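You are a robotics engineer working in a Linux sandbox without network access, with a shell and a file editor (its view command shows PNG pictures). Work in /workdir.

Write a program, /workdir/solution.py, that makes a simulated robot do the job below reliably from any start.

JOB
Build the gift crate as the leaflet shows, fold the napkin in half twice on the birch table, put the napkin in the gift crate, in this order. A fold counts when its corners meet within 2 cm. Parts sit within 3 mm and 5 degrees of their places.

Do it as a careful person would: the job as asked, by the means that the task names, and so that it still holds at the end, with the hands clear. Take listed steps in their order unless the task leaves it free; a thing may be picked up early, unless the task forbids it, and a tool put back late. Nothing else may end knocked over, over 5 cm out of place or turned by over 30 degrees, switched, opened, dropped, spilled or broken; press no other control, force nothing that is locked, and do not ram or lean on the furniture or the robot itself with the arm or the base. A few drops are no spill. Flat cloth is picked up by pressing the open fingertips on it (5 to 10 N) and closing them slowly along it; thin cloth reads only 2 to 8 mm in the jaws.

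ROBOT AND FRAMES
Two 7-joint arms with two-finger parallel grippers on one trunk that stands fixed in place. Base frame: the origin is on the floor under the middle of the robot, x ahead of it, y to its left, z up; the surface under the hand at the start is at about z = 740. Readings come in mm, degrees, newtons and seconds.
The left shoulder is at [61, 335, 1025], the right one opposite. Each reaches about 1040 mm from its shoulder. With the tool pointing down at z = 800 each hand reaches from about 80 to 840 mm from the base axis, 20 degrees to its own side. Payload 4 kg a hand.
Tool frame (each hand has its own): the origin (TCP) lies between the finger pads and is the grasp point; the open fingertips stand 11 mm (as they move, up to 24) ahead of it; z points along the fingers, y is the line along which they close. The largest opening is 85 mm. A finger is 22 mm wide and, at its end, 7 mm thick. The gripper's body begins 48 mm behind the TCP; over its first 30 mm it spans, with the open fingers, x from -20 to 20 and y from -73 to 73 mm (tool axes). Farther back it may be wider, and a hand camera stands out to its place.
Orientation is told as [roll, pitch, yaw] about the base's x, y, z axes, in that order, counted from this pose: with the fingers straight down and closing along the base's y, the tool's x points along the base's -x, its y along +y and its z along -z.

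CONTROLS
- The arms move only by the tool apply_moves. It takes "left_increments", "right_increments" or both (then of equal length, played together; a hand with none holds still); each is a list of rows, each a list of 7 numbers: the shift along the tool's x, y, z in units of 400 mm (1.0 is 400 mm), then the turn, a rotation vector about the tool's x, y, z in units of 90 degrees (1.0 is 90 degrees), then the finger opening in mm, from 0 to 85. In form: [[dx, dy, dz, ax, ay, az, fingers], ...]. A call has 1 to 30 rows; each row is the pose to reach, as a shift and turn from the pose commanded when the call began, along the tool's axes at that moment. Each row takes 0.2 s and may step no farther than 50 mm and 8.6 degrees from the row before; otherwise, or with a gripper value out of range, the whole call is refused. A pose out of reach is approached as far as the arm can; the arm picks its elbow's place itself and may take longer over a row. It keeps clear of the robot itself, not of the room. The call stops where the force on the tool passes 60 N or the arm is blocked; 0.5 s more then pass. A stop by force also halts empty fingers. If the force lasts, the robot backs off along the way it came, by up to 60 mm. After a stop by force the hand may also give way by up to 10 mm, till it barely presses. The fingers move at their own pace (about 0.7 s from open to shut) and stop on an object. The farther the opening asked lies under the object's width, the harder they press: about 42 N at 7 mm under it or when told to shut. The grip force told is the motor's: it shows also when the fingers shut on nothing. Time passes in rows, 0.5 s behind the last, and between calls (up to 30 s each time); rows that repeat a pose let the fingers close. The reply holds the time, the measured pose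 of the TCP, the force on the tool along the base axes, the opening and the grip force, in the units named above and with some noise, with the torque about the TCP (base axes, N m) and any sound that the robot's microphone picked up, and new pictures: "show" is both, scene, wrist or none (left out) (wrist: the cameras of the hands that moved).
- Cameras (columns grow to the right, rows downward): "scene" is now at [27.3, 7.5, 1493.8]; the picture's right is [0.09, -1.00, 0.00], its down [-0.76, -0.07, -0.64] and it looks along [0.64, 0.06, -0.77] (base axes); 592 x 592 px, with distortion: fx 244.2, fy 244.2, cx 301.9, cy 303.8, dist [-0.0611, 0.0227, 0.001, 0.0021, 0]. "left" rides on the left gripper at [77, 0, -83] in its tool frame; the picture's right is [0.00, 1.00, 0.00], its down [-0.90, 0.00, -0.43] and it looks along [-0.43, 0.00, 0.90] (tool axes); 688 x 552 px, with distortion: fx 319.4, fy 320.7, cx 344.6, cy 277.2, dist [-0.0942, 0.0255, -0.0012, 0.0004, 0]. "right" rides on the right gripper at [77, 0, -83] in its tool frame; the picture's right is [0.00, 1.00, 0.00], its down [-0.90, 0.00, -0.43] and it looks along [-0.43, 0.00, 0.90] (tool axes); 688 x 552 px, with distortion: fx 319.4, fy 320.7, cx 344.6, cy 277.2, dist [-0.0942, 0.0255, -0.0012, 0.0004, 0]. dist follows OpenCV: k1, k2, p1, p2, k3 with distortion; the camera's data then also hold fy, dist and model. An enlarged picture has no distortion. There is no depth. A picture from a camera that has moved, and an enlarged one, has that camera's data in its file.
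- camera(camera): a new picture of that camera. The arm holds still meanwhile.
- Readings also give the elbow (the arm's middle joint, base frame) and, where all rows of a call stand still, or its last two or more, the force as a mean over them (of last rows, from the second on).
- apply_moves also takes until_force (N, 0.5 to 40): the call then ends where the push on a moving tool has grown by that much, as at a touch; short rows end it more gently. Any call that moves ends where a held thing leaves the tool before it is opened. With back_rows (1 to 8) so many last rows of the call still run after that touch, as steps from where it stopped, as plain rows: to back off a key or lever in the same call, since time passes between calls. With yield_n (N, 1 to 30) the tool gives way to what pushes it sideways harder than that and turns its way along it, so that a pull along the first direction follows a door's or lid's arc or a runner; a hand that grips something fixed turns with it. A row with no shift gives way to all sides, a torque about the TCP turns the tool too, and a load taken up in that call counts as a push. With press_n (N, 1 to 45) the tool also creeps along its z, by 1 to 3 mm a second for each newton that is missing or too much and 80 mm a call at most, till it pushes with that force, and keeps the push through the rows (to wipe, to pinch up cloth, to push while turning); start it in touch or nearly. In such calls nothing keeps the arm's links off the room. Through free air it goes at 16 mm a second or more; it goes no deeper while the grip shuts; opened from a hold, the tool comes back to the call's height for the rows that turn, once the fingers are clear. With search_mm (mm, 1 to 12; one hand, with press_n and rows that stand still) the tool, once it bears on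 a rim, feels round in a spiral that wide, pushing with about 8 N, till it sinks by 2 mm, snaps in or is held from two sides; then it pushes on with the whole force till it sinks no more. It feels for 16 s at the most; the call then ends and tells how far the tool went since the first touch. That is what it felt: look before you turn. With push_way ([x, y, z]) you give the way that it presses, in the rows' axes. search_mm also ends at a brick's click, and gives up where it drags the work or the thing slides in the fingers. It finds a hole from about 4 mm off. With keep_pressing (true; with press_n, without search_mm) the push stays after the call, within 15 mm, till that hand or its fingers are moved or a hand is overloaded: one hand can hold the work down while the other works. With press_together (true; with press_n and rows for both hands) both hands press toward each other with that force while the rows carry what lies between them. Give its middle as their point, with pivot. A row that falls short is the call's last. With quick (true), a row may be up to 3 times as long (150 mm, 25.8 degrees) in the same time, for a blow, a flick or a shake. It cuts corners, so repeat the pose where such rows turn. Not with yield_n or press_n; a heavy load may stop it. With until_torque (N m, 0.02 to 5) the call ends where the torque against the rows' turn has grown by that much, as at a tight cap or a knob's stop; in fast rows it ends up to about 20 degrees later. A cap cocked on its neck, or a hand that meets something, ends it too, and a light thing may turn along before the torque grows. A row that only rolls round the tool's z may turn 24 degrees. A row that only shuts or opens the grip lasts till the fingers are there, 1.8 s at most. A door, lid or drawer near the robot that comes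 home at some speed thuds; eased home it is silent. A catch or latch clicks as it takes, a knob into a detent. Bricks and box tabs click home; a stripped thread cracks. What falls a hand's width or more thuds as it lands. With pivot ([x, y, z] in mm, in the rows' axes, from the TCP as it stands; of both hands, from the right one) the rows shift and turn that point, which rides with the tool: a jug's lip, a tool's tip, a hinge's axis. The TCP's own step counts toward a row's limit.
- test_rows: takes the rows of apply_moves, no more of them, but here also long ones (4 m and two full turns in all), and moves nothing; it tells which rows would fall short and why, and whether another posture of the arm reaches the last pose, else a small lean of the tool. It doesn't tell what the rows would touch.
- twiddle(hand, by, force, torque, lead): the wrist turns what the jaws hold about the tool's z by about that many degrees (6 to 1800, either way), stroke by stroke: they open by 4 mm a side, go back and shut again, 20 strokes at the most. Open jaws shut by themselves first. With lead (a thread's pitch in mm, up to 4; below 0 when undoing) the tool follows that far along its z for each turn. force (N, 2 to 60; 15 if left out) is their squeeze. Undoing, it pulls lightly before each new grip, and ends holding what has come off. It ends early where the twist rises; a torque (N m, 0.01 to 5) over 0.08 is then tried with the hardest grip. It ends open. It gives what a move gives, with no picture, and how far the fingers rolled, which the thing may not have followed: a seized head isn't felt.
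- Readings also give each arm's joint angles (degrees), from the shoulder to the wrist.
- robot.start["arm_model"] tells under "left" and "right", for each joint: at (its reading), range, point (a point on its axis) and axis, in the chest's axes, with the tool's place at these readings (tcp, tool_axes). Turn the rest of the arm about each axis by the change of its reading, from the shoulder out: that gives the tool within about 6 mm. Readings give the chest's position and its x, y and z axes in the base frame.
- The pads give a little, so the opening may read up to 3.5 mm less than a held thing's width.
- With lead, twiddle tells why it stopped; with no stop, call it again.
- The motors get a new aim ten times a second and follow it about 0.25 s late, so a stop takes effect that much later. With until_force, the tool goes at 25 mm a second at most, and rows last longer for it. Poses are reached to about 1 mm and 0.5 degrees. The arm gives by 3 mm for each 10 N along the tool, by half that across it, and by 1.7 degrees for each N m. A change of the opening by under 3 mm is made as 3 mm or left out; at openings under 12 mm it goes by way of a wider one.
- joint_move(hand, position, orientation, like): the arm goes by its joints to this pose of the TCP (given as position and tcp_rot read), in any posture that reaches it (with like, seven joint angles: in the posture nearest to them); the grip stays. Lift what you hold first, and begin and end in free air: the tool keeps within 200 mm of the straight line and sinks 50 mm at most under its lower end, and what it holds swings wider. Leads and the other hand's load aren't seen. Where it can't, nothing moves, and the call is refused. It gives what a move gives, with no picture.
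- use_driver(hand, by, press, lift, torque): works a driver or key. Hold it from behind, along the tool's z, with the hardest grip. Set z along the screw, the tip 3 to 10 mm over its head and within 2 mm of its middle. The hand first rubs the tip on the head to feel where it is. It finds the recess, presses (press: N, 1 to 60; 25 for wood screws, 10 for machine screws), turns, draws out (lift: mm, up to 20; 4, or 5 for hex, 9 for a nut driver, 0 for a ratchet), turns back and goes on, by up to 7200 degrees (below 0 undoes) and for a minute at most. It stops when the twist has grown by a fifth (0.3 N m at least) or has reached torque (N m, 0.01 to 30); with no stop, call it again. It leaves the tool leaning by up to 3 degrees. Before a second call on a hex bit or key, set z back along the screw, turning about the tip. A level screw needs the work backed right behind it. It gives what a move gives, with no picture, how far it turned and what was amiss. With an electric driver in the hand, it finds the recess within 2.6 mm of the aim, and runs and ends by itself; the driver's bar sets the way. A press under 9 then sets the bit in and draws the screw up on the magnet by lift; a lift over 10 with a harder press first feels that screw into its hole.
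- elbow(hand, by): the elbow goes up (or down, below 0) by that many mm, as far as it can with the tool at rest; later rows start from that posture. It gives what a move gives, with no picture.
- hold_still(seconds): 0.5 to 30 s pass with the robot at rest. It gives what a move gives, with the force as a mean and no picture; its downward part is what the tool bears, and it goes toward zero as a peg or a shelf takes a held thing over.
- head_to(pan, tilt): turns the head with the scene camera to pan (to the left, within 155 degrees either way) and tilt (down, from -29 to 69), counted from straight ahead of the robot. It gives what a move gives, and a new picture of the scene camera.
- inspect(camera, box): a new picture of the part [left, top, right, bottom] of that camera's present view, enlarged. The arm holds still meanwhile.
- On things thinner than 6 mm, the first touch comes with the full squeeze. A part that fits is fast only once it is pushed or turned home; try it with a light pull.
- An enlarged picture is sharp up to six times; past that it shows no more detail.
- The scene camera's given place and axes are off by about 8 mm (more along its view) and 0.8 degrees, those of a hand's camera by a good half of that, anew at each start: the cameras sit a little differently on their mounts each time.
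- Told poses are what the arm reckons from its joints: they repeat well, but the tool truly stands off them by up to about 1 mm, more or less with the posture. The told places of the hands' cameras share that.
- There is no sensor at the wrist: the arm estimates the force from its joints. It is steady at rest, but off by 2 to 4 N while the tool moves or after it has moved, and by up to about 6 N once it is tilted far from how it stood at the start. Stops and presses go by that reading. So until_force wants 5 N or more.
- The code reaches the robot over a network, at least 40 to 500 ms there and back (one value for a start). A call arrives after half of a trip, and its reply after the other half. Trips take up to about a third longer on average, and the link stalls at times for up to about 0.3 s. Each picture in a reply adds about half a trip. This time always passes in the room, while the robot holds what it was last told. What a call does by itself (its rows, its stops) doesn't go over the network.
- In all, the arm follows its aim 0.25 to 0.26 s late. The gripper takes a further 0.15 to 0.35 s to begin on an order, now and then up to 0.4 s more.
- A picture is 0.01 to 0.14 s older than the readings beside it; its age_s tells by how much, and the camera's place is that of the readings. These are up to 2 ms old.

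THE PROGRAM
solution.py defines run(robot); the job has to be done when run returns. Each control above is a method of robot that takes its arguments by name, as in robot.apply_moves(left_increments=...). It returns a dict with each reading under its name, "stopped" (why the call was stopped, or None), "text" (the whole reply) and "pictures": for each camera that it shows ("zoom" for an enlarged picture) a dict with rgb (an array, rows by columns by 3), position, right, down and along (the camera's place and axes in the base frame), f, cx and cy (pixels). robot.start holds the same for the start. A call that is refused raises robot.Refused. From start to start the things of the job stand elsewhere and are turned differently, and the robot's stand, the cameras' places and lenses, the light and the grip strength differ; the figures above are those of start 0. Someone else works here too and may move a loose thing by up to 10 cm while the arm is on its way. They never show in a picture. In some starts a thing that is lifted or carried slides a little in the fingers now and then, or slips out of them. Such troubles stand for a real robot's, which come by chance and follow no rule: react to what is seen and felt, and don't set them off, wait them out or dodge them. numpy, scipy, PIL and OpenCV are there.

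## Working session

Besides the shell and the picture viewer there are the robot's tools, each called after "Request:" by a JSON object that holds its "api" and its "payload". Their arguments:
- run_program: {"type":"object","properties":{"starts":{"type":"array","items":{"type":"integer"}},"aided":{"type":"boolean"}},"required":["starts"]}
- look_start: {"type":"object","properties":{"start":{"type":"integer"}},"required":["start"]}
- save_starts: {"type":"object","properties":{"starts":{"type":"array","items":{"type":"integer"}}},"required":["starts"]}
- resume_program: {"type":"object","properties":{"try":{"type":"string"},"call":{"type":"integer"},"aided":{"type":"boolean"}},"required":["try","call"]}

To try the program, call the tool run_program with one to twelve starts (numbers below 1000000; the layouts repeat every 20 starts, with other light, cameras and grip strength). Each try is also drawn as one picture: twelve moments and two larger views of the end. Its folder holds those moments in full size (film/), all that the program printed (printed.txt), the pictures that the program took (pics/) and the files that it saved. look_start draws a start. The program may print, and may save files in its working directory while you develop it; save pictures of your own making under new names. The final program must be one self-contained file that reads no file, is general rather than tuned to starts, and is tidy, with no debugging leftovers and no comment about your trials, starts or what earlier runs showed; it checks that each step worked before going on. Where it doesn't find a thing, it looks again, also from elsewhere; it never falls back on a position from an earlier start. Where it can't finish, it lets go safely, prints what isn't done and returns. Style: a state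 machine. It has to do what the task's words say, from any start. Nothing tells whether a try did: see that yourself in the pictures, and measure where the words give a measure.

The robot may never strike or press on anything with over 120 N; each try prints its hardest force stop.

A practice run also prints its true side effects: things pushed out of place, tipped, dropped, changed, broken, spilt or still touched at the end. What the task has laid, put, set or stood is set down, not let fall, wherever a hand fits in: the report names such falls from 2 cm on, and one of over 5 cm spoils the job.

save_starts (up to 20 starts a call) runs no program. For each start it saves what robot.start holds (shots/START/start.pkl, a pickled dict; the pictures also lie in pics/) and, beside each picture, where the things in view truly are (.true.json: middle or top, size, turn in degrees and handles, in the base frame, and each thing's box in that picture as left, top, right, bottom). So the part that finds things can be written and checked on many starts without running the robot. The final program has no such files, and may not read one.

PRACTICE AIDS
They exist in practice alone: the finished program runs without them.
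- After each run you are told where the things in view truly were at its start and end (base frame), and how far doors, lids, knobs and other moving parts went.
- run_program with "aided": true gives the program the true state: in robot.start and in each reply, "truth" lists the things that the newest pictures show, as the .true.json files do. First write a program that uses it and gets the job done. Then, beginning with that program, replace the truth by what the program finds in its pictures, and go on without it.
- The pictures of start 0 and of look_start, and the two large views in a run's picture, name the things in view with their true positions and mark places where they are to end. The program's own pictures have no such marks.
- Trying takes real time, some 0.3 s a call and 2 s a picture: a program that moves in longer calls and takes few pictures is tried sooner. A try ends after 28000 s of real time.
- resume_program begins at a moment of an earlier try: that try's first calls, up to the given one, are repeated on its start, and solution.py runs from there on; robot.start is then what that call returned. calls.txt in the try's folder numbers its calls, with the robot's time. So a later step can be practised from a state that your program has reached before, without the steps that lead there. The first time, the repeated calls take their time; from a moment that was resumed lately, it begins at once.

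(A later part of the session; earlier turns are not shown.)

```bash
cd /workdir && wc -l src/*.py && ls dev keep && cat src/a_core.py
```

```text
  363 src/a_core.py
  218 src/b_slats.py
  221 src/c_crate.py
  150 src/d_cloth.py
  332 src/f_build.py
  440 src/g_fold.py
  117 src/z_run.py
 1841 total
dev:
at
bare.py
base.py
cs
e1.py
e10.py
e11.py
e12.py
e13.py
e14.py
e15.py
e16.py
e17.py
e18.py
e19.py
e2.py
e20.py
e21.py
e22.py
e23.py
e24.py
e25.py
e26.py
e27.py
e28.py
e29.py
e3.py
e30.py
e31.py
e32.py
e33.py
e34.py
e34a.py
e35a.py
e36a.py
e37a.py
e38a.py
e4.py
e40a.py
e41.py
e42.py
e43.py
e44.py
e45.py
e46.py
e47.py
e48.py
e49.py
e5.py
e50.py
e51.py
e52.py
e53.py
e54.py
e55.py
e56.py
e57.py
e58.py
e59.py
e6.py
e60.py
e7.py
e8.py
e9.py
evar.py
full
held.pkl
lastpics.py
layouts.py
lg
lib26.py
lib28.py
lib30.py
lib31.py
lib34.py
lib38.py
lib40.py
lib51.py
lib53.py
lib54.py
m.py
mark
mk
mkv.sh
mounts.pkl
nap.py
none.py
o2.py
odd.sh
off.py
old
ortho.py
ov.py
plan_all.py
rl
rs
s2
see
sh
t1.py
t10.py
t11.py
t12.py
t13.py
t14.py
t15.py
t16.py
t17.py
t18.py
t19.py
t2.py
t20.py
t21.py
t3.py
t4.py
t5.py
t6.py
t7.py
t8.py
t9.py
util.py
uv.py
var

keep:
calib_pegs.py
d_cloth_old.py
g_fold_107.py
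g_fold_112.py
g_fold_113.py
g_fold_corner.py
src_crate1
src_hang
src_pre_u
"""Builds the gift crate, folds the napkin twice on the table and lays it in the crate.

Lengths are in mm and angles in degrees, in the base frame unless said otherwise.
"""
import collections
import itertools

import cv2
import numpy as np
from scipy import ndimage, optimize, stats
from scipy.spatial.transform import Rotation

UP = np.array([0.0, 0.0, 1.0])
TOOL_DOWN = np.diag([-1.0, 1.0, -1.0])
BIRCH_TINTS = np.array([0.13, -0.26])


class Trouble(Exception):
    """The job cannot be carried on."""


class Interrupted(Exception):
    """A move through free air was stopped: the hand met something or lost what it held."""


# ---------------------------------------------------------------- geometry

def unit(v):
    v = np.asarray(v, float)
    return v / np.linalg.norm(v, axis=-1, keepdims=True)


def dist(a, b):
    return float(np.linalg.norm(np.asarray(a, float) - np.asarray(b, float)))


def heading(yaw):
    return np.array([np.cos(np.radians(yaw)), np.sin(np.radians(yaw)), 0.0])


def yaw_of(v):
    return float(np.degrees(np.arctan2(v[1], v[0])))


def nearest_turn(angle, to, period=360.0):
    """The angle, give or take whole periods, that lies nearest to another."""
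    return to + (angle - to + period / 2) % period - period / 2


def at_height(p, z):
    return np.array([p[0], p[1], z], float)


def turn(axis, angle):
    return Rotation.from_rotvec(unit(axis) * angle, degrees=True).as_matrix()


def tool_axes(yaw, lean=0.0):
    """Fingers down and turned by yaw; a lean above 0 tips the hand toward its camera's side."""
    return turn(UP, yaw) @ turn([0, 1, 0], -lean) @ TOOL_DOWN


def fingertip_reach(opening):
    """How far the fingertips stand ahead of the TCP."""
    return float(np.interp(opening, [0, 14, 26, 40, 60, 85], [24.0, 24.4, 23.9, 22.4, 18.8, 11.0]))


# ---------------------------------------------------------------- pictures

class View:
    """A picture with its camera, set right by the mount's error (shift, rotation vector) and the colour cast."""

    def __init__(self, picture, mount=np.zeros(6), cast=np.zeros(2)):
        self.picture, self.cast = picture, cast
        self.rgb = np.asarray(picture["rgb"])
        self.height, self.width = self.rgb.shape[:2]
        self.set_mount(mount)
        self.focal = np.array([picture["f"], picture.get("fy", picture["f"])], float)
        self.centre = np.array([picture["cx"], picture["cy"]], float) - 0.5
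        self.distortion = np.array(picture.get("dist", np.zeros(5)), float)
        self.smooth = cv2.GaussianBlur(self.rgb.astype(np.float32), (0, 0), 0.8)

    def set_mount(self, mount):
        told = np.column_stack([self.picture[k] for k in ("right", "down", "along")])
        self.position = np.asarray(self.picture["position"], float) + told @ mount[:3]
        self.axes = told @ Rotation.from_rotvec(mount[3:], degrees=True).as_matrix()

    def _distort(self, x, y):
        k1, k2, p1, p2, k3 = self.distortion
        r2 = x * x + y * y
        gain = 1 + r2 * (k1 + r2 * (k2 + r2 * k3))
        return (x * gain + 2 * p1 * x * y + p2 * (r2 + 2 * x * x),
                y * gain + p1 * (r2 + 2 * y * y) + 2 * p2 * x * y)

    def project(self, points):
        local = (np.asarray(points, float) - self.position) @ self.axes
        depth = np.maximum(local[..., 2], 1.0)
        x, y = self._distort(np.clip(local[..., 0] / depth, -9, 9), np.clip(local[..., 1] / depth, -9, 9))
        return np.stack([x, y], -1) * self.focal + self.centre

    def ray(self, pixels):
        seen = (np.asarray(pixels, float) - self.centre) / self.focal
        ideal = seen.copy()
        for _ in range(12):
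            ideal += seen - np.stack(self._distort(ideal[..., 0], ideal[..., 1]), -1)
        return unit(np.concatenate([ideal, np.ones_like(ideal[..., :1])], -1) @ self.axes.T)

    def on_level(self, pixels, z):
        rays = self.ray(pixels)
        return self.position + rays * ((z - self.position[2]) / rays[..., 2:])

    def shows(self, points, margin=2):
        px = self.project(points)
        return ((px[..., 0] >= margin) & (px[..., 0] < self.width - margin)
                & (px[..., 1] >= margin) & (px[..., 1] < self.height - margin))

    def mm_per_pixel(self, point):
        return dist(point, self.position) / self.focal[0]

    def colours(self, points):
        return sample(self.smooth, self.project(points))

    def tints(self, points):
        """Red and blue against green, as log ratios: shade hardly changes them."""
        colours = self.colours(points)
        red, green, blue = np.moveaxis(np.log(colours + 8.0), -1, 0)
        cut_off = 0.12 * ramp(colours[..., 0], 235, 252) * ramp(red - green, 0.1, 0.25)
        return red - green + cut_off - self.cast[0], blue - green - self.cast[1]

    def outline_fit(self, points, tangents, shifts, faint):
        """How well (up to 1) a model outline lies on the picture's edges, for each shift in pixels.

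        faint is the relative step in colour per pixel that counts as half an edge.
        """
        pixels = self.project(points)
        along = unit(self.project(points + 0.1 * tangents) - pixels)
        at = pixels + shifts[..., None, :]
        level = np.linalg.norm(sample(self.smooth, at), axis=-1) + 20
        edge, clutter = (np.linalg.norm(sample(self.smooth, at + d / 2) - sample(self.smooth, at - d / 2), axis=-1)
                         for d in (along[:, ::-1] * [1, -1], along))
        return ((edge - clutter) / (edge + clutter + faint * level)).mean(-1)


def square_of_shifts(span, step):
    steps = np.arange(-span, span + step / 2, step)
    return np.stack(np.meshgrid(steps, steps, indexing="ij"), -1)


def sample(image, pixels):
    shape = pixels.shape[:-1]
    flat = pixels.astype(np.float32).reshape(-1, 2)
    flat = np.pad(flat, ((0, -len(flat) % 1024), (0, 0))).reshape(-1, 1024, 2)
    found = cv2.remap(image, flat, None, cv2.INTER_LINEAR, borderMode=cv2.BORDER_REPLICATE)
    return found.reshape(-1, *image.shape[2:])[:int(np.prod(shape))].reshape(*shape, *image.shape[2:])


def ramp(values, zero, one):
    return np.clip((values - zero) / (one - zero), 0, 1)


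class Grid:
    """A level raster in space: rows run along x, columns along y."""

    def __init__(self, low, high, z, step):
        self.low, self.z, self.step = np.array(low[:2], float), z, step
        x, y = np.meshgrid(np.arange(low[0], high[0], step), np.arange(low[1], high[1], step), indexing="ij")
        self.points = np.stack([x, y, np.full_like(x, z, dtype=float)], -1)
        self.shape = x.shape

    def point(self, cells):
        xy = self.low + np.asarray(cells, float) * self.step
        return np.concatenate([xy, np.full_like(xy[..., :1], self.z)], -1)

    def cell(self, points):
        return (np.asarray(points, float)[..., :2] - self.low) / self.step

    def read(self, image, points):
        return ndimage.map_coordinates(image, np.moveaxis(self.cell(points), -1, 0), order=1)


def colour_cast(view, bare):
    """The tints that a camera gives to white, judged by the table round a bare spot."""
    return view.cast + np.median(view.tints(Grid(bare - 75, bare + 75, bare[2], 5).points), (1, 2)) - BIRCH_TINTS


def peak(scores):
    """Place of the highest score in a 2D array, between its cells."""
    best = np.array(np.unravel_index(np.argmax(scores), scores.shape))
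    place = best.astype(float)
    for axis, step in enumerate(np.eye(2, dtype=int)):
        if 0 < best[axis] < scores.shape[axis] - 1:
            a, b, c = (scores[tuple(best + k * step)] for k in (-1, 0, 1))
            place[axis] += 0.5 * (a - c) / min(a - 2 * b + c, -1e-9)
    return place


# ---------------------------------------------------------------- arms

class Hand:
    """One arm with its gripper and camera. A pose is a pair: the TCP's position and the tool's axes."""

    def __init__(self, robot, side):
        self.robot, self.side = robot, side
        self.sign = 1 if side == "left" else -1
        self.shoulder = np.array(robot.start["arm_model"][side]["point"][1]) + robot.start["chest position"]
        self.mount, self.cast = np.zeros(6), np.zeros(2)
        self.note(robot.start)
        self.opening = min(self.width, 85.0)

    def note(self, reply):
        self.position = np.array(reply[self.side + "_position"], float)
        self.axes = Rotation.from_euler("xyz", reply[self.side + "_tcp_rot"], degrees=True).as_matrix() @ TOOL_DOWN
        self.width = reply[self.side + "_grip_width"]
        self.joints = reply[self.side + "_joint angles"]
        self.stopped = reply["stopped"]
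        self.reply = reply

    @property
    def pose(self):
        return self.position, self.axes

    @property
    def tip(self):
        return self.position + self.axes[:, 2] * fingertip_reach(self.opening)

    def wrist_yaw(self, axes):
        """Yaw, counted within the range that this arm's wrist turns through."""
        return nearest_turn(yaw_of(axes[:, 1]) - 90, 140 * self.sign)

    def reaches(self, position, axes):
        wrist = position - 309.5 * axes[:, 2]
        bend = self.sign * (self.wrist_yaw(axes) - yaw_of(wrist - self.shoulder))
        return 256 < dist(wrist, self.shoulder) < 720 and 5 < bend < 325

    def within_reach(self, point, axes, ahead=24.0):
        """The pose with this point so far ahead of the TCP, leaning and turned as far as the arm needs it."""
        bend = self.sign * (self.wrist_yaw(axes) - yaw_of(point - self.shoulder))
        axes = turn(UP, self.sign * (np.clip(bend, 8, 322) - bend)) @ axes
        hinge = np.cross(UP, self.shoulder - point)
        for lean in sorted(np.arange(-55, 56), key=abs):
            leaning = turn(hinge, lean) @ axes
            if 265 < dist(point - (309.5 + ahead) * leaning[:, 2], self.shoulder) < 712:
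                return point - ahead * leaning[:, 2], leaning
        raise Trouble("the napkin is out of reach")

    def over_shoulder_zone(self, position, axes):
        """The pose, raised if the arm cannot fold so far."""
        wrist = position - 309.5 * axes[:, 2] - self.shoulder
        if np.linalg.norm(wrist) < 255:
            position = position + UP * (np.sqrt(255 ** 2 - wrist[0] ** 2 - wrist[1] ** 2) - wrist[2])
        return position, axes

    def way(self, start, end):
        """The straight way between two poses, as a function of its share, and the angle turned on it."""
        spin = self.wrist_yaw(end[1]) - self.wrist_yaw(start[1])
        rest = Rotation.from_matrix(start[1].T @ turn(UP, -spin) @ end[1]).as_rotvec(degrees=True)

        def pose_at(share):
            return (start[0] + (end[0] - start[0]) * share,
                    turn(UP, spin * share) @ start[1] @ Rotation.from_rotvec(rest * share, degrees=True).as_matrix())

        return pose_at, abs(spin) + np.linalg.norm(rest)

    def path(self, stops, step=40.0, swing=8.0):
        """Poses along straight ways from here through the stops; the wrist turns as its range allows."""
        poses = [self.pose]
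        for stop in stops:
            pose_at, angle = self.way(poses[-1], stop)
            count = int(np.ceil(max(dist(stop[0], poses[-1][0]) / step, angle / swing) - 1e-3))
            poses += [pose_at(share) for share in np.linspace(0, 1, count + 1)[1:]]
        return poses[1:] or poses

    def row(self, pose):
        shift = self.axes.T @ (pose[0] - self.position) / 400
        spin = Rotation.from_matrix(self.axes.T @ pose[1]).as_rotvec(degrees=True) / 90
        return [float(v) for v in (*shift, *spin, self.opening)]

    def command(self, poses, **options):
        self.note(self.robot.apply_moves(**{self.side + "_increments": [self.row(pose) for pose in poses]}, **options))

    def go(self, *stops, opening=None, step=40.0):
        """Through free air by way of the stops."""
        if opening is not None:
            self.opening = opening
        poses = [self.over_shoulder_zone(*pose) for pose in self.path(stops, step)]
        while poses:
            chunk, poses = poses[:14], poses[14:]
            self.command(self.path(chunk, 49.0, 8.5)[:30])
            if self.stopped:
                raise Interrupted(self.stopped)
            if dist(self.position, chunk[-1][0]) > 12 or dist(self.axes, chunk[-1][1]) > 0.15:
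                raise Interrupted("the arm fell short")

    def feel(self, position, axes, force=6.0, step=2.5):
        """Slowly toward a pose, until the hand meets something. Tells whether it did."""
        self.command(self.path([(position, axes)], max(step, dist(position, self.position) / 30)), until_force=force)
        return bool(self.stopped)

    def settle(self, position, axes):
        """Small corrections until the pose is met closely."""
        for _ in range(4):
            off = np.degrees(Rotation.from_matrix(self.axes.T @ axes).magnitude())
            if dist(self.position[:2], position[:2]) + 1.8 * off < 0.7 and abs(self.position[2] - position[2]) < 1.5:
                break
            self.go((position, axes))

    def rise(self, z, step=40.0):
        if self.position[2] < z - 3:
            self.go((at_height(self.position, z), self.axes), step=step)

    def grip(self, opening):
        self.opening = opening
        self.command([self.pose] * 3)

    def take_posture(self, position, yaw):
        """Goes to a pose with the elbow up and out, and the wrist's range centred as planned."""
        bearing = yaw_of(position - self.shoulder) * self.sign
        like = [-bearing - 20, 25, -30, 95, 15, 62, float(np.clip(165 + bearing - self.sign * yaw, -170, 170))]
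        self.note(self.robot.joint_move(hand=self.side, position=[float(v) for v in position],
                                        orientation=[0.0, 0.0, float(nearest_turn(yaw, 0))], like=like))

    def look(self):
        return View(_seen(self.robot.camera(camera=self.side))["pictures"][self.side], self.mount, self.cast)

    def look_closer(self, view, points, margin):
        """An enlarged picture round the points, with a margin in pixels."""
        pixels, size = view.project(points), np.array([view.width, view.height], float)
        low, high = pixels.min(0) - margin, pixels.max(0) + margin
        half = size / 2 * np.clip(((high - low) / size).max(), 1 / 6, 1)
        middle = np.clip((low + high) / 2, half, size - half)
        box = [int(round(v)) for v in (*(middle - half), *(middle + half))]
        return View(self.robot.inspect(camera=self.side, box=box)["pictures"]["zoom"], self.mount, self.cast)


def command_all(poses, **options):
    """Plays the poses of one or both hands, given by hand, in one call."""
    robot = next(iter(poses)).robot
    reply = robot.apply_moves(**{hand.side + "_increments": [hand.row(pose) for pose in own]
                                 for hand, own in poses.items()}, **options)
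    for hand in poses:
        hand.note(reply)
    return reply["stopped"]


def go_together(hands, stops, step):
    """Moves the hands in step; each stop holds a pose for each of them."""
    stops = list(stops)
    while stops:
        poses, last = {hand: [] for hand in hands}, [hand.pose for hand in hands]
        while stops:
            ways = [hand.way(start, end) for hand, start, end in zip(hands, last, stops[0])]
            count = int(np.ceil(max(max(dist(start[0], end[0]) / step, angle / 7, 0.1)
                                    for start, end, (_, angle) in zip(last, stops[0], ways))))
            shares = np.linspace(0, 1, count + 1)[1:31 - len(poses[hands[0]])]
            for hand, (pose_at, _) in zip(hands, ways):
                poses[hand] += [pose_at(share) for share in shares]
            if len(shares) < count:
                break
            last = stops.pop(0)
        if command_all(poses):
            raise Interrupted(hands[0].stopped)
        if any(dist(hand.position, poses[hand][-1][0]) > 12 for hand in hands):
            raise Interrupted("an arm fell short")
```

```bash
cd /workdir && cat src/f_build.py
```

```text
# ---------------------------------------------------------------- building the crate

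SLAT_OPENING = 26.0     # the open fingers fit between two slats in a row
GRIP_DEPTH = 7.5        # how far the fingertips reach down a slat's sides
GRIP_OFFSET = 18.0      # from the slat's middle toward the camera, which then sees a hole
CARRY_HEIGHT = 112.0    # of the TCP over the table: a held slat passes over the pegs

# Where the right hand looks for things from, as (x, y, height over the table); the first two mostly show all.
STATIONS = [(450, -380, 320), (430, -100, 320), (380, -560, 320), (620, -430, 330), (330, -200, 320), (420, 120, 320)]


def planned_hold(colour, offset, lean):
    """A slat in the tool's frame, gripped off its middle and with the hand leaning along it."""
    along, down = turn([0, 1, 0], lean)[:, [0, 2]].T
    middle = fingertip_reach(SLAT_WIDTH) * UP + down * (11 * abs(along[2]) - GRIP_DEPTH) - along * offset
    return Slat(colour, [middle + along * HOLE_SPAN / 2 * end for end in (-1, 1)])


def pose_for(slat, hold):
    """The tool's pose at which a slat held that way lies at the given place."""
    axes = slat.axes() @ hold.axes(-UP).T
    return slat.middle - axes @ hold.middle, axes


def raised(pose, by):
    return pose[0] + UP * by, pose[1]


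class Builder:
    """The states that build the crate with the right hand. Each returns the state that follows."""

    def __init__(self, work, then):
        self.work, self.hand, self.then = work, work.right, then
        self.step = 0           # slats in place
        self.loose = []         # slats seen lying about
        self.vacated = []       # level places from which slats were taken
        self.blocked = []       # points beside which the fingers did not get down
        self.slat = self.hold = self.grasp = self.place = None
        self.misses = 0

    @property
    def colour(self):
        return LEAFLET[self.step][0]

    def built(self):
        return [self.work.crate.place_of(step) for step in range(self.step)]

    def travel(self, pose, opening=None):
        balls = HAND_BALLS
        if self.hold:
            balls = np.vstack([balls, np.column_stack([np.linspace(*self.hold.holes, 7), np.full(7, 16.0)])])
        self.work.travel(self.hand, pose, self.work.table_z + CARRY_HEIGHT, opening, balls)

    def look_from(self, station):
        x, y, height = station
        self.travel((np.array([x, y, self.work.table_z + height], float), tool_axes(-90)), 85)
        return self.hand.look()

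    def note_slats(self, view):
        """Adds the slats in a view to those known; of two sightings the more complete one is kept."""
        grid = Grid((150, -750), (900, 350), self.work.table_z + 15, 2.5)
        for slat in find_slats(view, grid, self.built()):
            twins = [k for k in self.loose if k.colour == slat.colour and abs(k.along @ slat.along) > 0.98
                     and k.gap_to(slat.middle) < 10]
            if not twins or dist(*slat.holes) > dist(*twins[0].holes) + 8:
                self.loose = [k for k in self.loose if k not in twins] + [slat]

    def get_to_know(self):
        """Finds the slats, sets the hand's camera right by their holes, and finds the leaflet."""
        work, views = self.work, []
        self.loose = []
        self.hand.cast = colour_cast(self.look_from(STATIONS[-1]), np.array([410, 205, work.table_z]))
        for station in STATIONS:
            views.append(self.look_from(station))
            self.note_slats(views[-1])
            if len(views) >= 2 and len(self.loose) >= 6:
                stand, fit = find_stand(views, work.table_z)
                if fit > 0.5:
                    break
        else:
            raise Trouble("the slats or the leaflet were not found")
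        work.stand = stand
        middle = np.median([slat.middle for slat in self.loose], 0)
        for yaw, lean, shift in ((-90, 20, (20, 40, 125)), (-130, -22, (30, 0, 175)), (-180, 0, (0, 0, 145)),
                                 (-20, 0, (0, 0, 165)), (-90, 0, (20, 20, 145))):
            self.travel((middle + shift, tool_axes(yaw, lean)))
            views.append(self.hand.look())
        mount, holes = calibrate(views[-5:], self.loose)
        dbg('mount', mount, len(holes), np.median(holes[:, 2]), 'stand', work.stand.corner, fit, self.hand.cast)
        if len(holes) < 8:
            return self.get_to_know
        self.hand.mount = mount
        work.table_z = float(np.median(holes[:, 2])) - SLAT_HEIGHT - BOARD_HEIGHT
        self.loose = []
        for view in views[:-5]:
            view.set_mount(mount)
            self.note_slats(view)
        work.stand, _ = find_stand(views[:-5], work.table_z)
        work.locate_crate(self.hand, 0, views[1:2])
        return self.choose_slat

    def survey(self):
        """Looks for the loose slats anew."""
        self.hold, self.loose, self.blocked = None, [], []
        self.work.locate_crate(self.hand, self.step)
        for station in STATIONS:
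            self.note_slats(self.look_from(station))
            if len(self.loose) >= len(LEAFLET) - self.step and any(k.colour == self.colour for k in self.loose):
                break
        if not any(slat.colour == self.colour for slat in self.loose):
            raise Trouble(f"no loose {self.colour} slat was found")
        return self.choose_slat

    def best_grasp(self, slat, room=None):
        """The cheapest way to take a slat, as (cost, slat with its second hole on the camera's side, hold).

        room tells how much free room lies round points at the slat's level.
        """
        best = (np.inf, None, None)
        for way, offset, lean in itertools.product((slat, slat.reversed()),
                                                   (GRIP_OFFSET, 32, 0, -35, 60, -70, 85, -90, 110, -110),
                                                   (0, 12, -12, 20, -20, 28, -28, -36)):
            hold = planned_hold(slat.colour, offset, lean)
            position, axes = pose_for(way, hold)
            cost = abs(offset - GRIP_OFFSET) / 40 + abs(lean) / 10 + 4 * (not self.fit_to_place(hold))
            cost += abs(self.hand.wrist_yaw(axes) + 110) / 200
            cost += sum(8 * max(0.0, 1 - dist(way.points(offset)[:2], spot[:2]) / 130) for spot in self.blocked)
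            tried = any(dist(way.points(offset)[:2], spot[:2]) < 25 for spot in self.blocked)
            if tried or cost >= best[0] or not self.hand.reaches(position, axes):
                continue
            cost += max(0.0, 14 - self.work.stand.gap_to_hand(position, axes)) * 1.5
            if self.work.crate.covers(position + axes @ [77, 0, -83], 35) and lean > 12:
                cost += 6
            if room:
                fingers = way.points(offset + np.array([-11, 0, 11])[:, None], [-20, -13, 13, 20])
                cost += max(0.0, 3 - room(fingers).min()) * 3
            if cost < best[0]:
                best = (cost, way, hold)
        return best

    @staticmethod
    def fit_to_place(hold):
        """Whether a slat held this way can be measured and threaded onto the pegs."""
        return 5 < -hold.middle[0] < 55 and abs(hold.along[2]) < 0.16 and hold.middle[2] < 26

    def choose_slat(self):
        """Chooses the easiest slat of the colour that the leaflet asks for next."""
        fitting = [slat for slat in self.loose if slat.colour == self.colour]
        if not fitting:
            return self.survey
        middle = np.median([slat.middle for slat in self.loose], 0)
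        plans = [(self.best_grasp(slat), slat) for slat in fitting]
        (cost, way, _), chosen = min(plans, key=lambda plan: plan[0][0] + dist(plan[1].middle, middle) / 200)
        if way is None:
            raise Trouble("a slat lies out of reach")
        self.loose.remove(chosen)
        self.slat = way
        return self.inspect_slat

    def look_at_slat(self, aside, height):
        """A picture from above the slat, as low as the arm and the leaflet allow, and the slat in it."""
        axes = tool_axes(yaw_of(self.slat.along) + 180)
        shifts = [aside, -aside, aside / 2, -aside / 2, 0.0]
        for z, shift in itertools.product(self.slat.middle[2] + height + np.arange(0, 200, 20), shifts):
            position = at_height(self.slat.points(0.0, shift * np.sign(self.slat.axes()[0, 1] + 1e-6)), z)
            if self.hand.reaches(position, axes) and self.work.stand.gap_to_hand(position, axes) > 18:
                break
        self.travel((position, axes), 80)
        view = self.hand.look()
        grid = Grid(self.slat.middle - 190, self.slat.middle + 190, self.slat.middle[2], 1.5)
        near = [slat for slat in find_slats(view, grid, self.built(), [self.colour])
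                if self.slat.gap_to(slat.holes).mean() < 20]
        seen = min(near, key=lambda slat: self.slat.gap_to(slat.holes).mean(), default=None)
        if seen and dist(seen.middle, self.slat.middle) > 10:
            self.slat, self.blocked = seen if seen.along @ self.slat.along > 0 else seen.reversed(), []
        return view, seen

    def inspect_slat(self):
        """Measures the chosen slat from two sides and plans the grasp."""
        tries = self.work.visits["inspect_slat"]
        sightings = [self.look_at_slat(55 * (-1) ** tries, 145), self.look_at_slat(0, 100 + 10 * tries)]
        slat = all(rough for _, rough in sightings) and measure_slat(sightings)
        if not slat:
            dbg('not measured', [r and r.holes for _, r in sightings])
            return self.survey
        view = sightings[1][0]
        grid = Grid(slat.middle - 150, slat.middle + 150, slat.middle[2], 1.0)
        taken = np.maximum(paint(view, grid.points, "purple"), paint(view, grid.points, "orange")) > 0.5
        taken = ndimage.binary_opening(taken & (slat.gap_to(grid.points) > 2.5), iterations=2)
        taken[0, 0] = True
        room = ndimage.distance_transform_edt(~taken)
        cost, self.slat, self.grasp = self.best_grasp(slat, lambda points: grid.read(room, points))
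        if self.slat is None:
            raise Trouble("a slat lies out of reach")
        dbg('slat', self.colour, self.slat.holes.ravel(), 'cost', cost, 'hold', self.grasp.middle, self.grasp.along)
        return self.take_slat

    def take_slat(self):
        hand, pose = self.hand, pose_for(self.slat, self.grasp)
        self.travel(raised(pose, 45), SLAT_OPENING)
        hand.go(raised(pose, 16), step=20)
        hand.settle(*raised(pose, 16))
        hand.feel(*pose)
        dbg('down', pose[0], st(hand))
        if hand.position[2] > pose[0][2] + 3.5:
            self.blocked.append(hand.position + hand.axes[:, 2] * fingertip_reach(SLAT_OPENING))
            hand.go(raised(pose, 45))
            return self.inspect_slat
        hand.grip(0)
        dbg('grip', st(hand))
        if not 7 < hand.width < SLAT_WIDTH + 2.5:
            hand.grip(SLAT_OPENING)
            hand.go(raised(pose, 45))
            return self.survey
        if abs(self.slat.along[2]) < 0.01 and not self.work.crate.covers(self.slat.holes).any():
            self.vacated.append(self.slat)
        self.hold, self.blocked = self.grasp, []
        hand.go(raised(pose, 25), step=12)
        return self.aim_slat if self.fit_to_place(self.hold) else self.regrip_slat

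    def check_hold(self, view):
        """Measures how the slat lies in the fingers. Tells whether it is fit to be threaded."""
        if self.hand.width < 7:
            raise Interrupted("the slat has left the fingers")
        self.hold, whole = see_held_slat(view, self.hand.pose, self.hold) or (self.hold, False)
        dbg('held', self.hold.middle, self.hold.along * 100, whole)
        return whole and self.fit_to_place(self.hold)

    def regrip_slat(self):
        """Sets the slat down where another has lain, to take it again in the usual way."""
        hand = self.hand
        if abs(self.hold.along[2]) < 0.16:
            self.check_hold(hand.look())
        spots = [way for spot in self.vacated for way in (spot, spot.reversed())
                 if all(other.gap_to(np.linspace(*spot.holes, 20)).min() > 14 for other in self.loose)
                 and hand.reaches(*pose_for(way, self.hold))
                 and self.work.stand.gap_to_hand(*pose_for(way, self.hold)) > 14]
        if not spots:
            raise Trouble("there is no place to set a slat down")
        spot = min(spots, key=lambda way: self.best_grasp(way)[0] + dist(pose_for(way, self.hold)[1], hand.axes) / 5)
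        pose = pose_for(spot, self.hold)
        self.travel(raised(pose, 45))
        hand.go(raised(pose, 14), step=20)
        hand.feel(*raised(pose, -4))
        dbg('set down', pose[0], st(hand))
        hand.grip(SLAT_OPENING)
        self.hold = None
        hand.go(raised(pose, 45), step=20)
        self.vacated = [other for other in self.vacated if dist(other.middle, spot.middle) > 1]
        self.slat = self.best_grasp(spot)[1]
        return self.inspect_slat

    def aim_slat(self):
        """Measures the slat and the pegs in one picture, from over the crate's middle."""
        work, hand = self.work, self.hand
        side = work.crate.place_of(self.step)
        way = min((side, side.reversed()), key=lambda way: abs(hand.wrist_yaw(pose_for(way, self.hold)[1]) + 135))
        over_middle = Slat(self.colour, way.holes - way.middle + at_height(work.crate.middle, work.table_z + 98))
        position, axes = pose_for(over_middle, planned_hold(self.colour, 0, 0))
        self.travel((position + axes[:, 0] * GRIP_OFFSET, axes))
        view = hand.look()
        if not self.check_hold(view):
            return self.regrip_slat
        near = [k for k, peg in enumerate(work.crate.pegs()) if (peg - work.crate.middle) @ way.along > 0]
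        if not work.measure_crate(hand, view, work.crate, self.step, 4, near):
            work.locate_crate(hand, self.step)
            if dist(work.crate.place_of(self.step).holes, side.holes) > 6:
                return self.aim_slat
        self.place = work.crate.place_of(self.step)
        if self.place.along @ way.along < 0:
            self.place = self.place.reversed()
        return self.thread_slat

    def thread_slat(self):
        """Lowers the slat until the pegs' tips stand in its holes, and checks that they do."""
        hand, crate = self.hand, self.work.crate
        position, axes = pose_for(self.place, self.hold)
        if self.misses > 1:
            position = position + heading(110 * self.misses) * 1.5
        on_tips = crate.middle[2] + PEG_HEIGHT + SLAT_HEIGHT - self.place.middle[2]
        above = raised((position, axes), on_tips + 6)
        hand.go((at_height(position, max(hand.position[2], above[0][2])), axes), above, step=25)
        hand.settle(*above)
        dbg('hover', hand.position - above[0], np.degrees(Rotation.from_matrix(axes @ hand.axes.T).as_rotvec()))
        before = self.hold
        hand.feel(*raised((position, axes), on_tips - 11))
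        dbg('thread', hand.position - position, on_tips, st(hand))
        view = hand.look()
        fit_to_go_on = self.check_hold(view)
        height = hand.position[2] - position[2]
        peg = at_height(self.place.holes[1], crate.middle[2])
        in_hole = peg_in_hole(view, peg, self.place.middle[2] + height)
        dbg('in hole', in_hole)
        if fit_to_go_on and height < on_tips - 6 and abs(self.hold.along[2] - before.along[2]) < 0.045 and in_hole > 0.1:
            return self.seat_slat
        self.misses += 1
        hand.go(raised((position, axes), on_tips + 25), step=10)
        return self.aim_slat

    def seat_slat(self):
        """Lowers the slat along the pegs until it rests, and lets go."""
        hand = self.hand
        seat = at_height(hand.position, pose_for(self.place, self.hold)[0][2])
        for _ in range(3):
            hand.feel(seat - UP * 2, hand.axes, 7, 3.5)
            dbg('seat', hand.position - seat, st(hand))
            if hand.position[2] < seat[2] + 2.5:
                break
        hand.grip(SLAT_OPENING)
        self.hold = None
        hand.go(raised(hand.pose, 20), step=10)
        return self.check_slat

    def check_slat(self):
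        """Looks at the crate from above: every slat so far has to sit in its place."""
        work = self.work
        view = work.locate_crate(self.hand, self.step + 1)
        if not slat_sits(view, work.crate.place_of(self.step)):
            dbg('does not sit')
            return self.survey
        self.step, self.misses = self.step + 1, 0
        work.note_progress(f"{self.step} of {len(LEAFLET)} slats are in place")
        return self.choose_slat if self.step < len(LEAFLET) else self.then

    def recover(self):
        """After a stopped move: carries on with the slat if it is still held, else looks round."""
        self.hand.rise(self.hand.position[2] + 30)
        if self.hold and self.hand.width > 7:
            return self.aim_slat if self.fit_to_place(self.hold) else self.regrip_slat
        return self.survey if self.work.crate else self.get_to_know
```

```bash
cd /workdir && cat src/b_slats.py src/z_run.py
```

```text
# ---------------------------------------------------------------- seeing slats

SLAT_LENGTH, SLAT_WIDTH, SLAT_HEIGHT = 235.0, 14.0, 9.0
HOLE_RADIUS, HOLE_SPAN = 3.8, 208.0
BOARD_HEIGHT = 8.0
SPOKES = np.array([heading(angle)[:2] for angle in np.arange(0, 360, 12)])


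class Slat:
    """A slat, given by the middles of its two holes on the upper face."""

    def __init__(self, colour, holes):
        self.colour, self.holes = colour, np.array(holes, float)
        self.middle = self.holes.mean(0)
        self.along = unit(self.holes[1] - self.holes[0])

    def axes(self, up=UP):
        """Columns: along the slat, across it, and out of its upper face."""
        across = unit(np.cross(up, self.along))
        return np.column_stack([self.along, across, np.cross(self.along, across)])

    def points(self, along, across=0.0, above=0.0):
        return self.middle + np.stack(np.broadcast_arrays(along, across, above), -1) @ self.axes().T

    def reversed(self):
        return Slat(self.colour, self.holes[::-1])

    def gap_to(self, points):
        """Level distance from points to the slat's outline."""
        offset = np.asarray(points)[..., :2] - self.middle[:2]
        along = unit(self.along[:2])
        return np.hypot(np.maximum(abs(offset @ along) - SLAT_LENGTH / 2, 0),
                        np.maximum(abs(offset @ [-along[1], along[0]]) - SLAT_WIDTH / 2, 0))


def paint(view, points, colour):
    """How surely (0 to 1) the points show a slat's colour."""
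    red, blue = view.tints(points)
    if colour == "purple":
        sure = ramp(blue, 0.15, 0.3) * ramp(red, -0.02, 0.08)
    else:
        sure = ramp(red, 0.34, 0.43) * ramp(blue, -0.18, -0.3)
    return sure * view.shows(points)


def silhouettes(view, slats):
    """The pixels that these slats cover, with a margin."""
    mask = np.zeros((view.height, view.width), np.float32)
    box = np.array(list(itertools.product((-SLAT_LENGTH / 2 - 3, SLAT_LENGTH / 2 + 3),
                                          (-SLAT_WIDTH / 2 - 3, SLAT_WIDTH / 2 + 3), (-SLAT_HEIGHT, 0))))
    for slat in slats:
        for shares in np.linspace([-1, -0.75], [0.75, 1], 8):
            piece = slat.points(np.where(box[:, 0] < 0, *shares) * abs(box[:, 0]), box[:, 1], box[:, 2])
            cv2.fillConvexPoly(mask, cv2.convexHull(np.round(view.project(piece)).astype(np.int32)), 1)
    return mask


def find_slats(view, grid, built=(), colours=("purple", "orange")):
    """Rough poses of the loose slats, taken to lie at the grid's level: bars of their colour and size."""
    found = []
    for colour in colours:
        known = silhouettes(view, [slat for slat in built if slat.colour == colour])
        mask = paint(view, grid.points, colour) * (1 - sample(known, view.project(grid.points)))
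        points, weights = grid.points[mask > 0.5][:, :2], mask[mask > 0.5] * grid.step ** 2
        while len(points) >= 50:
            fill, middle, along = best_bar(points, weights)
            if fill < 0.55:
                break
            across = np.array([-along[1], along[0]])
            lengthwise, sideways = (points - middle) @ along, (points - middle) @ across
            inside = (abs(lengthwise) < SLAT_LENGTH / 2 + 25) & (abs(sideways) < SLAT_WIDTH / 2 + 5)
            ends = np.percentile(lengthwise[inside], [5.5, 94.5])
            if ends[1] - ends[0] > 0.65 * HOLE_SPAN:
                line = np.polyfit(lengthwise[inside], sideways[inside], 1)
                found.append(Slat(colour, [at_height(middle + along * end + across * np.polyval(line, end), grid.z)
                                           for end in ends]))
            points, weights = points[~inside], weights[~inside]
    return found


def best_bar(points, weights):
    """The place of a slat-sized bar that covers most of the points: share filled, middle, direction."""
    best = (0.0, None, None)
    box = (int(SLAT_LENGTH / 5), int(SLAT_WIDTH / 2))
    for yaw in np.arange(0, 180, 2.0):
        axes = np.array([heading(yaw)[:2] / 5, heading(yaw + 90)[:2] / 2])
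        local = points @ axes.T
        low = local.min(0) - 2
        cells = np.round(local - low).astype(int)
        shape = cells.max(0) + 3
        counts = np.bincount(cells[:, 0] * shape[1] + cells[:, 1], weights, shape[0] * shape[1]).reshape(shape)
        fill = cv2.blur(counts, box[::-1], borderType=cv2.BORDER_CONSTANT) / 10
        if fill.max() > best[0]:
            cell = np.unravel_index(np.argmax(fill), fill.shape)
            best = (float(fill.max()), np.linalg.solve(axes, cell + low), heading(yaw)[:2])
    return best


def see_hole(view, colour, guess, reach, normal=UP):
    """Pixel of the middle of a slat's hole that lies within reach (mm) of a guess, or None."""
    if not view.shows(guess, 8):
        return None
    first = unit(np.cross(normal, [0.3, 1.0, 0.0]))
    second = np.cross(normal, first)
    spokes = SPOKES @ np.array([first, second])
    shift = np.zeros(2)
    for span, step in ((np.ceil(reach / view.mm_per_pixel(guess)), 1.0), (1.5, 0.25)):
        fits = view.outline_fit(guess + HOLE_RADIUS * spokes, np.cross(normal, spokes),
                                shift + square_of_shifts(span, step), 0.15)
        shift = shift - span + peak(fits) * step
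    pixel = view.project(guess) + shift
    ray = view.ray(pixel)
    middle = view.position + ray * ((guess - view.position) @ normal) / (ray @ normal)
    painted = paint(view, middle + (HOLE_RADIUS + 2) * spokes, colour).mean()
    return pixel if fits.max() > 0.17 and painted > 0.65 else None


def calibrate(views, slats):
    """The camera's mount error and the holes' true places, from the same holes seen from several poses."""
    guesses = np.array([hole for slat in slats for hole in slat.holes])
    colours = [slat.colour for slat in slats for _ in slat.holes]
    mount, places = np.zeros(6), guesses.copy()
    for reach in (12, 4):
        seen = [(v, h, see_hole(view, colours[h], places[h], reach))
                for v, view in enumerate(views) for h in range(len(places))]
        seen = [entry for entry in seen if entry[2] is not None]
        in_view, of_hole, pixels = (np.array(column) for column in zip(*seen))

        def errors(values):
            holes = values[6:].reshape(-1, 3)
            missed = np.zeros_like(pixels)
            for v, view in enumerate(views):
                view.set_mount(values[:6])
                missed[in_view == v] = view.project(holes[of_hole[in_view == v]]) - pixels[in_view == v]
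            spans = np.linalg.norm(holes[::2] - holes[1::2], axis=1) - HOLE_SPAN
            return np.concatenate([missed.ravel(), spans, values[:6] / [8, 8, 8, 1, 1, 1],
                                   (holes - guesses).ravel() / 60])

        fit = optimize.least_squares(errors, np.concatenate([mount, places.ravel()]), loss="cauchy",
                                     f_scale=reach / 6, max_nfev=40)
        mount, places = fit.x[:6], fit.x[6:].reshape(-1, 3)
        missed = np.linalg.norm(errors(fit.x)[:pixels.size].reshape(-1, 2), axis=1)
    good = np.bincount(of_hole[missed < 1.5], minlength=len(places)) >= 3
    return mount, places[good]


def measure_slat(sightings):
    """A slat's exact pose from (view, rough pose in that view) pairs, or None."""
    first = sightings[0][1]
    seen = []
    for view, slat in sightings:
        for end, guess in enumerate(slat.holes if slat.along @ first.along > 0 else slat.holes[::-1]):
            pixel = see_hole(view, slat.colour, guess, 8)
            if pixel is not None:
                seen.append((view, end, pixel))
    if len(seen) < 3:
        return None

    def errors(values):
        holes = values.reshape(2, 3)
        return np.concatenate([view.project(holes[end]) - pixel for view, end, pixel in seen]
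                              + [[3 * (dist(*holes) - HOLE_SPAN), (holes[0, 2] - holes[1, 2]) / 15]])

    fit = optimize.least_squares(errors, first.holes.ravel())
    return Slat(first.colour, fit.x.reshape(2, 3)) if abs(fit.fun[:-1]).max() < 2.5 else None


def centre_line(view, pose, colour):
    """Points in the tool's frame on the held slat's upper face: its apparent width tells how far off it is."""
    position, axes = pose
    camera = (view.position - position) @ axes
    across = np.arange(-18, 18, 0.1)
    centres = []
    for station in (*np.arange(-105, -54, 4.0), *np.arange(22, 99, 5.0)):
        scan = np.stack(np.broadcast_arrays(station + np.linspace(-2, 2, 5)[:, None], across, 17.0), -1)
        scan = position + scan @ axes.T
        runs, _ = ndimage.label(paint(view, scan, colour).mean(0) > 0.5)
        run = np.flatnonzero(runs == runs[len(runs) // 2])
        half = int(22 * view.mm_per_pixel(scan[2, len(runs) // 2]))
        if not runs[len(runs) // 2] or run[0] < half or run[-1] >= len(runs) - half or len(run) < 70:
            continue
        colours, edges = view.colours(scan).mean(0), []
        for k in run[[0, -1]]:
            window = colours[k - half:k + half + 1]
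            slope = np.maximum(np.gradient(window @ (window[-1] - window[0])), 0)
            edges.append(np.average(across[k - half:k + half + 1], weights=slope ** 3 + 1e-9))
        centres.append(camera + ([station, np.mean(edges), 17.0] - camera) * SLAT_WIDTH / (edges[1] - edges[0]))
    centres = np.reshape(centres, (-1, 3))
    near = centres[centres[:, 0] > 0]
    return centres[abs(centres[:, 1] - np.median(near[:, 1])) < 1.0] if len(near) else near


def see_held_slat(view, pose, expected):
    """The held slat in the tool's frame, and whether its hole by the camera showed. None if it is not seen."""
    position, axes = pose
    centres = centre_line(view, pose, expected.colour)
    if len(centres) < 8:
        return None
    x, y, z = centres.T
    aside, down = (stats.theilslopes(v, x, method="joint") for v in (y, z))
    tilt = np.sign(down.slope) * max(0.0, abs(down.slope) - 0.015)
    along = unit([1.0, aside.slope, tilt])
    root = np.array([0.0, aside.intercept, down.intercept + (down.slope - tilt) * 70])
    face = axes @ Slat(expected.colour, [root, root + along]).axes(-UP)
    guesses = position + (root + along * np.arange(40.0, 104.0)[:, None]) @ axes.T
    rims = [view.outline_fit(guess + HOLE_RADIUS * SPOKES @ face.T[:2], SPOKES @ [face[:, 1], -face[:, 0]],
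                             np.zeros(2), 0.15) for guess in guesses]
    guess = guesses[np.argmax(rims)]
    pixel = see_hole(view, expected.colour, guess, 2, face[:, 2])
    if pixel is None:
        near = root + along * expected.holes[1, 0]
    else:
        ray = view.ray(pixel)
        hole = view.position + ray * ((guess - view.position) @ face[:, 2]) / (ray @ face[:, 2])
        near = root + along * (((hole - position) @ axes - root) @ along)
    return Slat(expected.colour, [near - along * HOLE_SPAN, near]), pixel is not None


# ---------------------------------------------------------------- the job

class Work:
    """The hands, and what is known of the table and the things on it."""

    def __init__(self, robot):
        self.robot = robot
        self.left, self.right = Hand(robot, "left"), Hand(robot, "right")
        self.table_z = 740.0
        self.stand = self.crate = None
        self.built = len(LEAFLET)
        self.progress = "nothing is built"
        self.visits = collections.Counter()

    def note_progress(self, text):
        self.progress = text
        self.visits.clear()
        dbg('==', text, self.right.reply['time_s'])

    def travel(self, hand, pose, lowest, opening=None, balls=HAND_BALLS):
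        """To a pose, no lower than given on the way. Goes round the leaflet, and makes wide turns in the open."""
        start, end = ((at_height(p, max(p[2], lowest)), axes) for p, axes in (hand.pose, pose))
        spin = abs(hand.wrist_yaw(end[1]) - hand.wrist_yaw(start[1]))
        stops = [start, end]
        if dist(start[0][:2], end[0][:2]) < 5 and hand.position[2] > pose[0][2] and dist(start[1], end[1]) < 0.1:
            stops = []
        elif self.stand:
            if spin > 60 and min(dist(p[:2], hand.shoulder[:2]) for p in (start[0], end[0])) < 320:
                open_spot = self.stand.in_front(np.array([450.0, end[0][1], max(start[0][2], end[0][2])]))
                stops = [start, (open_spot, start[1]), (open_spot, end[1]), end]
            gaps = [self.stand.gap_to_hand(*way, balls) for way in [start] + hand.path(stops, 15)]
            if min(gaps) < min(20, gaps[0] - 2, gaps[-1] - 2):
                stops[1:1] = [(self.stand.in_front(start[0]), start[1])]
                stops[-1:-1] = [(self.stand.in_front(end[0]), end[1])]
        hand.go(*stops, pose, opening=opening)

    def measure_crate(self, hand, view, guess, built, reach, pegs=(0, 1, 2, 3)):
        """Takes the crate's pose from its pegs, enlarging them if they are faint. Tells whether they showed."""
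        crate, fits = fit_crate([view], guess, built, reach, pegs)
        dbg('crate', crate.middle, round(crate.yaw, 2), fits)
        if np.median(fits) < 0.3 or (len(pegs) == 2 and fits.min() < 0.3):
            zooms = [hand.look_closer(view, np.array([foot, foot + UP * PEG_HEIGHT]), 60)
                     for foot in guess.pegs()[list(pegs)]]
            crate, fits = fit_crate(zooms, guess, built, reach, pegs)
            dbg('crate zoom', crate.middle, round(crate.yaw, 2), fits)
            if np.sort(fits)[len(pegs) // 4] < 0.22:
                return False
        self.crate = crate
        return True

    def locate_crate(self, hand, built, views=()):
        """Measures the crate from above; where it is not as last seen, looks for it. Returns the last picture."""
        stations = itertools.chain(views, STATIONS[1:] + STATIONS[:1])
        guess, reach = self.crate, 4
        while True:
            if guess:
                yaw = nearest_turn(guess.yaw, hand.wrist_yaw(hand.axes), 90)
                self.travel(hand, (guess.middle + UP * 180, tool_axes(yaw)), self.table_z + CARRY_HEIGHT,
                            min(hand.opening, SLAT_OPENING))
                view = hand.look()
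                if self.measure_crate(hand, view, guess, built, reach):
                    return view
            view = next(stations, None)
            if view is None:
                raise Trouble("the crate was not found")
            if not isinstance(view, View):
                self.travel(hand, (np.array(view) + UP * self.table_z, tool_axes(-90)), self.table_z + CARRY_HEIGHT)
                view = hand.look()
            grid = Grid((200, -500), (720, 280), self.table_z + BASE_HEIGHT, 2.5)
            guess, fit = find_crate(view, grid, built, self.crate.yaw if self.crate else 0.0)
            dbg('find crate', guess.middle, guess.yaw, fit)
            guess, reach = (guess if fit > 0.25 else None), 10

    def make_ready(self):
        """Brings the left hand out of the way and the right arm into its working posture."""
        self.left.rise(1060)
        self.left.go((np.array([400, 420, 1080.0]), tool_axes(40)))
        self.right.rise(1060)
        self.right.take_posture(np.array([450, -380, 1060.0]), -90)
        return Builder(self, Folder(self).get_to_know).get_to_know

    def recover(self):
        return self.make_ready

    def let_go_safely(self):
        """Sets down what the hands hold, opens them and lifts them."""
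        holding = [hand for hand in (self.left, self.right) if hand.opening == 0 and hand.width > LEAST_PINCH]
        for hand in holding * 3:
            if not hand.stopped:
                hand.feel(hand.position - UP * np.clip(hand.tip[2] - self.table_z - 4, 0, 120), hand.axes)
        for hand in holding:
            hand.grip(SLAT_OPENING)
        for hand in (self.left, self.right):
            hand.command(hand.path([raised(hand.pose, max(0.0, self.table_z + 130 - hand.position[2]))], 20))


def run(robot):
    work = Work(robot)
    state = work.make_ready
    try:
        while state:
            work.visits[state.__name__] += 1
            if work.visits[state.__name__] > 8:
                raise Trouble(f"{state.__name__} keeps failing")
            try:
                dbg('-', state.__name__)
                state = state()
            except (Interrupted, robot.Refused) as why:
                dbg('INTERRUPTED', why, st(work.right))
                state = state.__self__.recover
        print("The crate is built and the folded napkin lies in it.")
    except Trouble as trouble:
        dbg('TROUBLE', trouble)
        work.let_go_safely()
        print(f"Not finished: {trouble}; {work.progress}.")
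```

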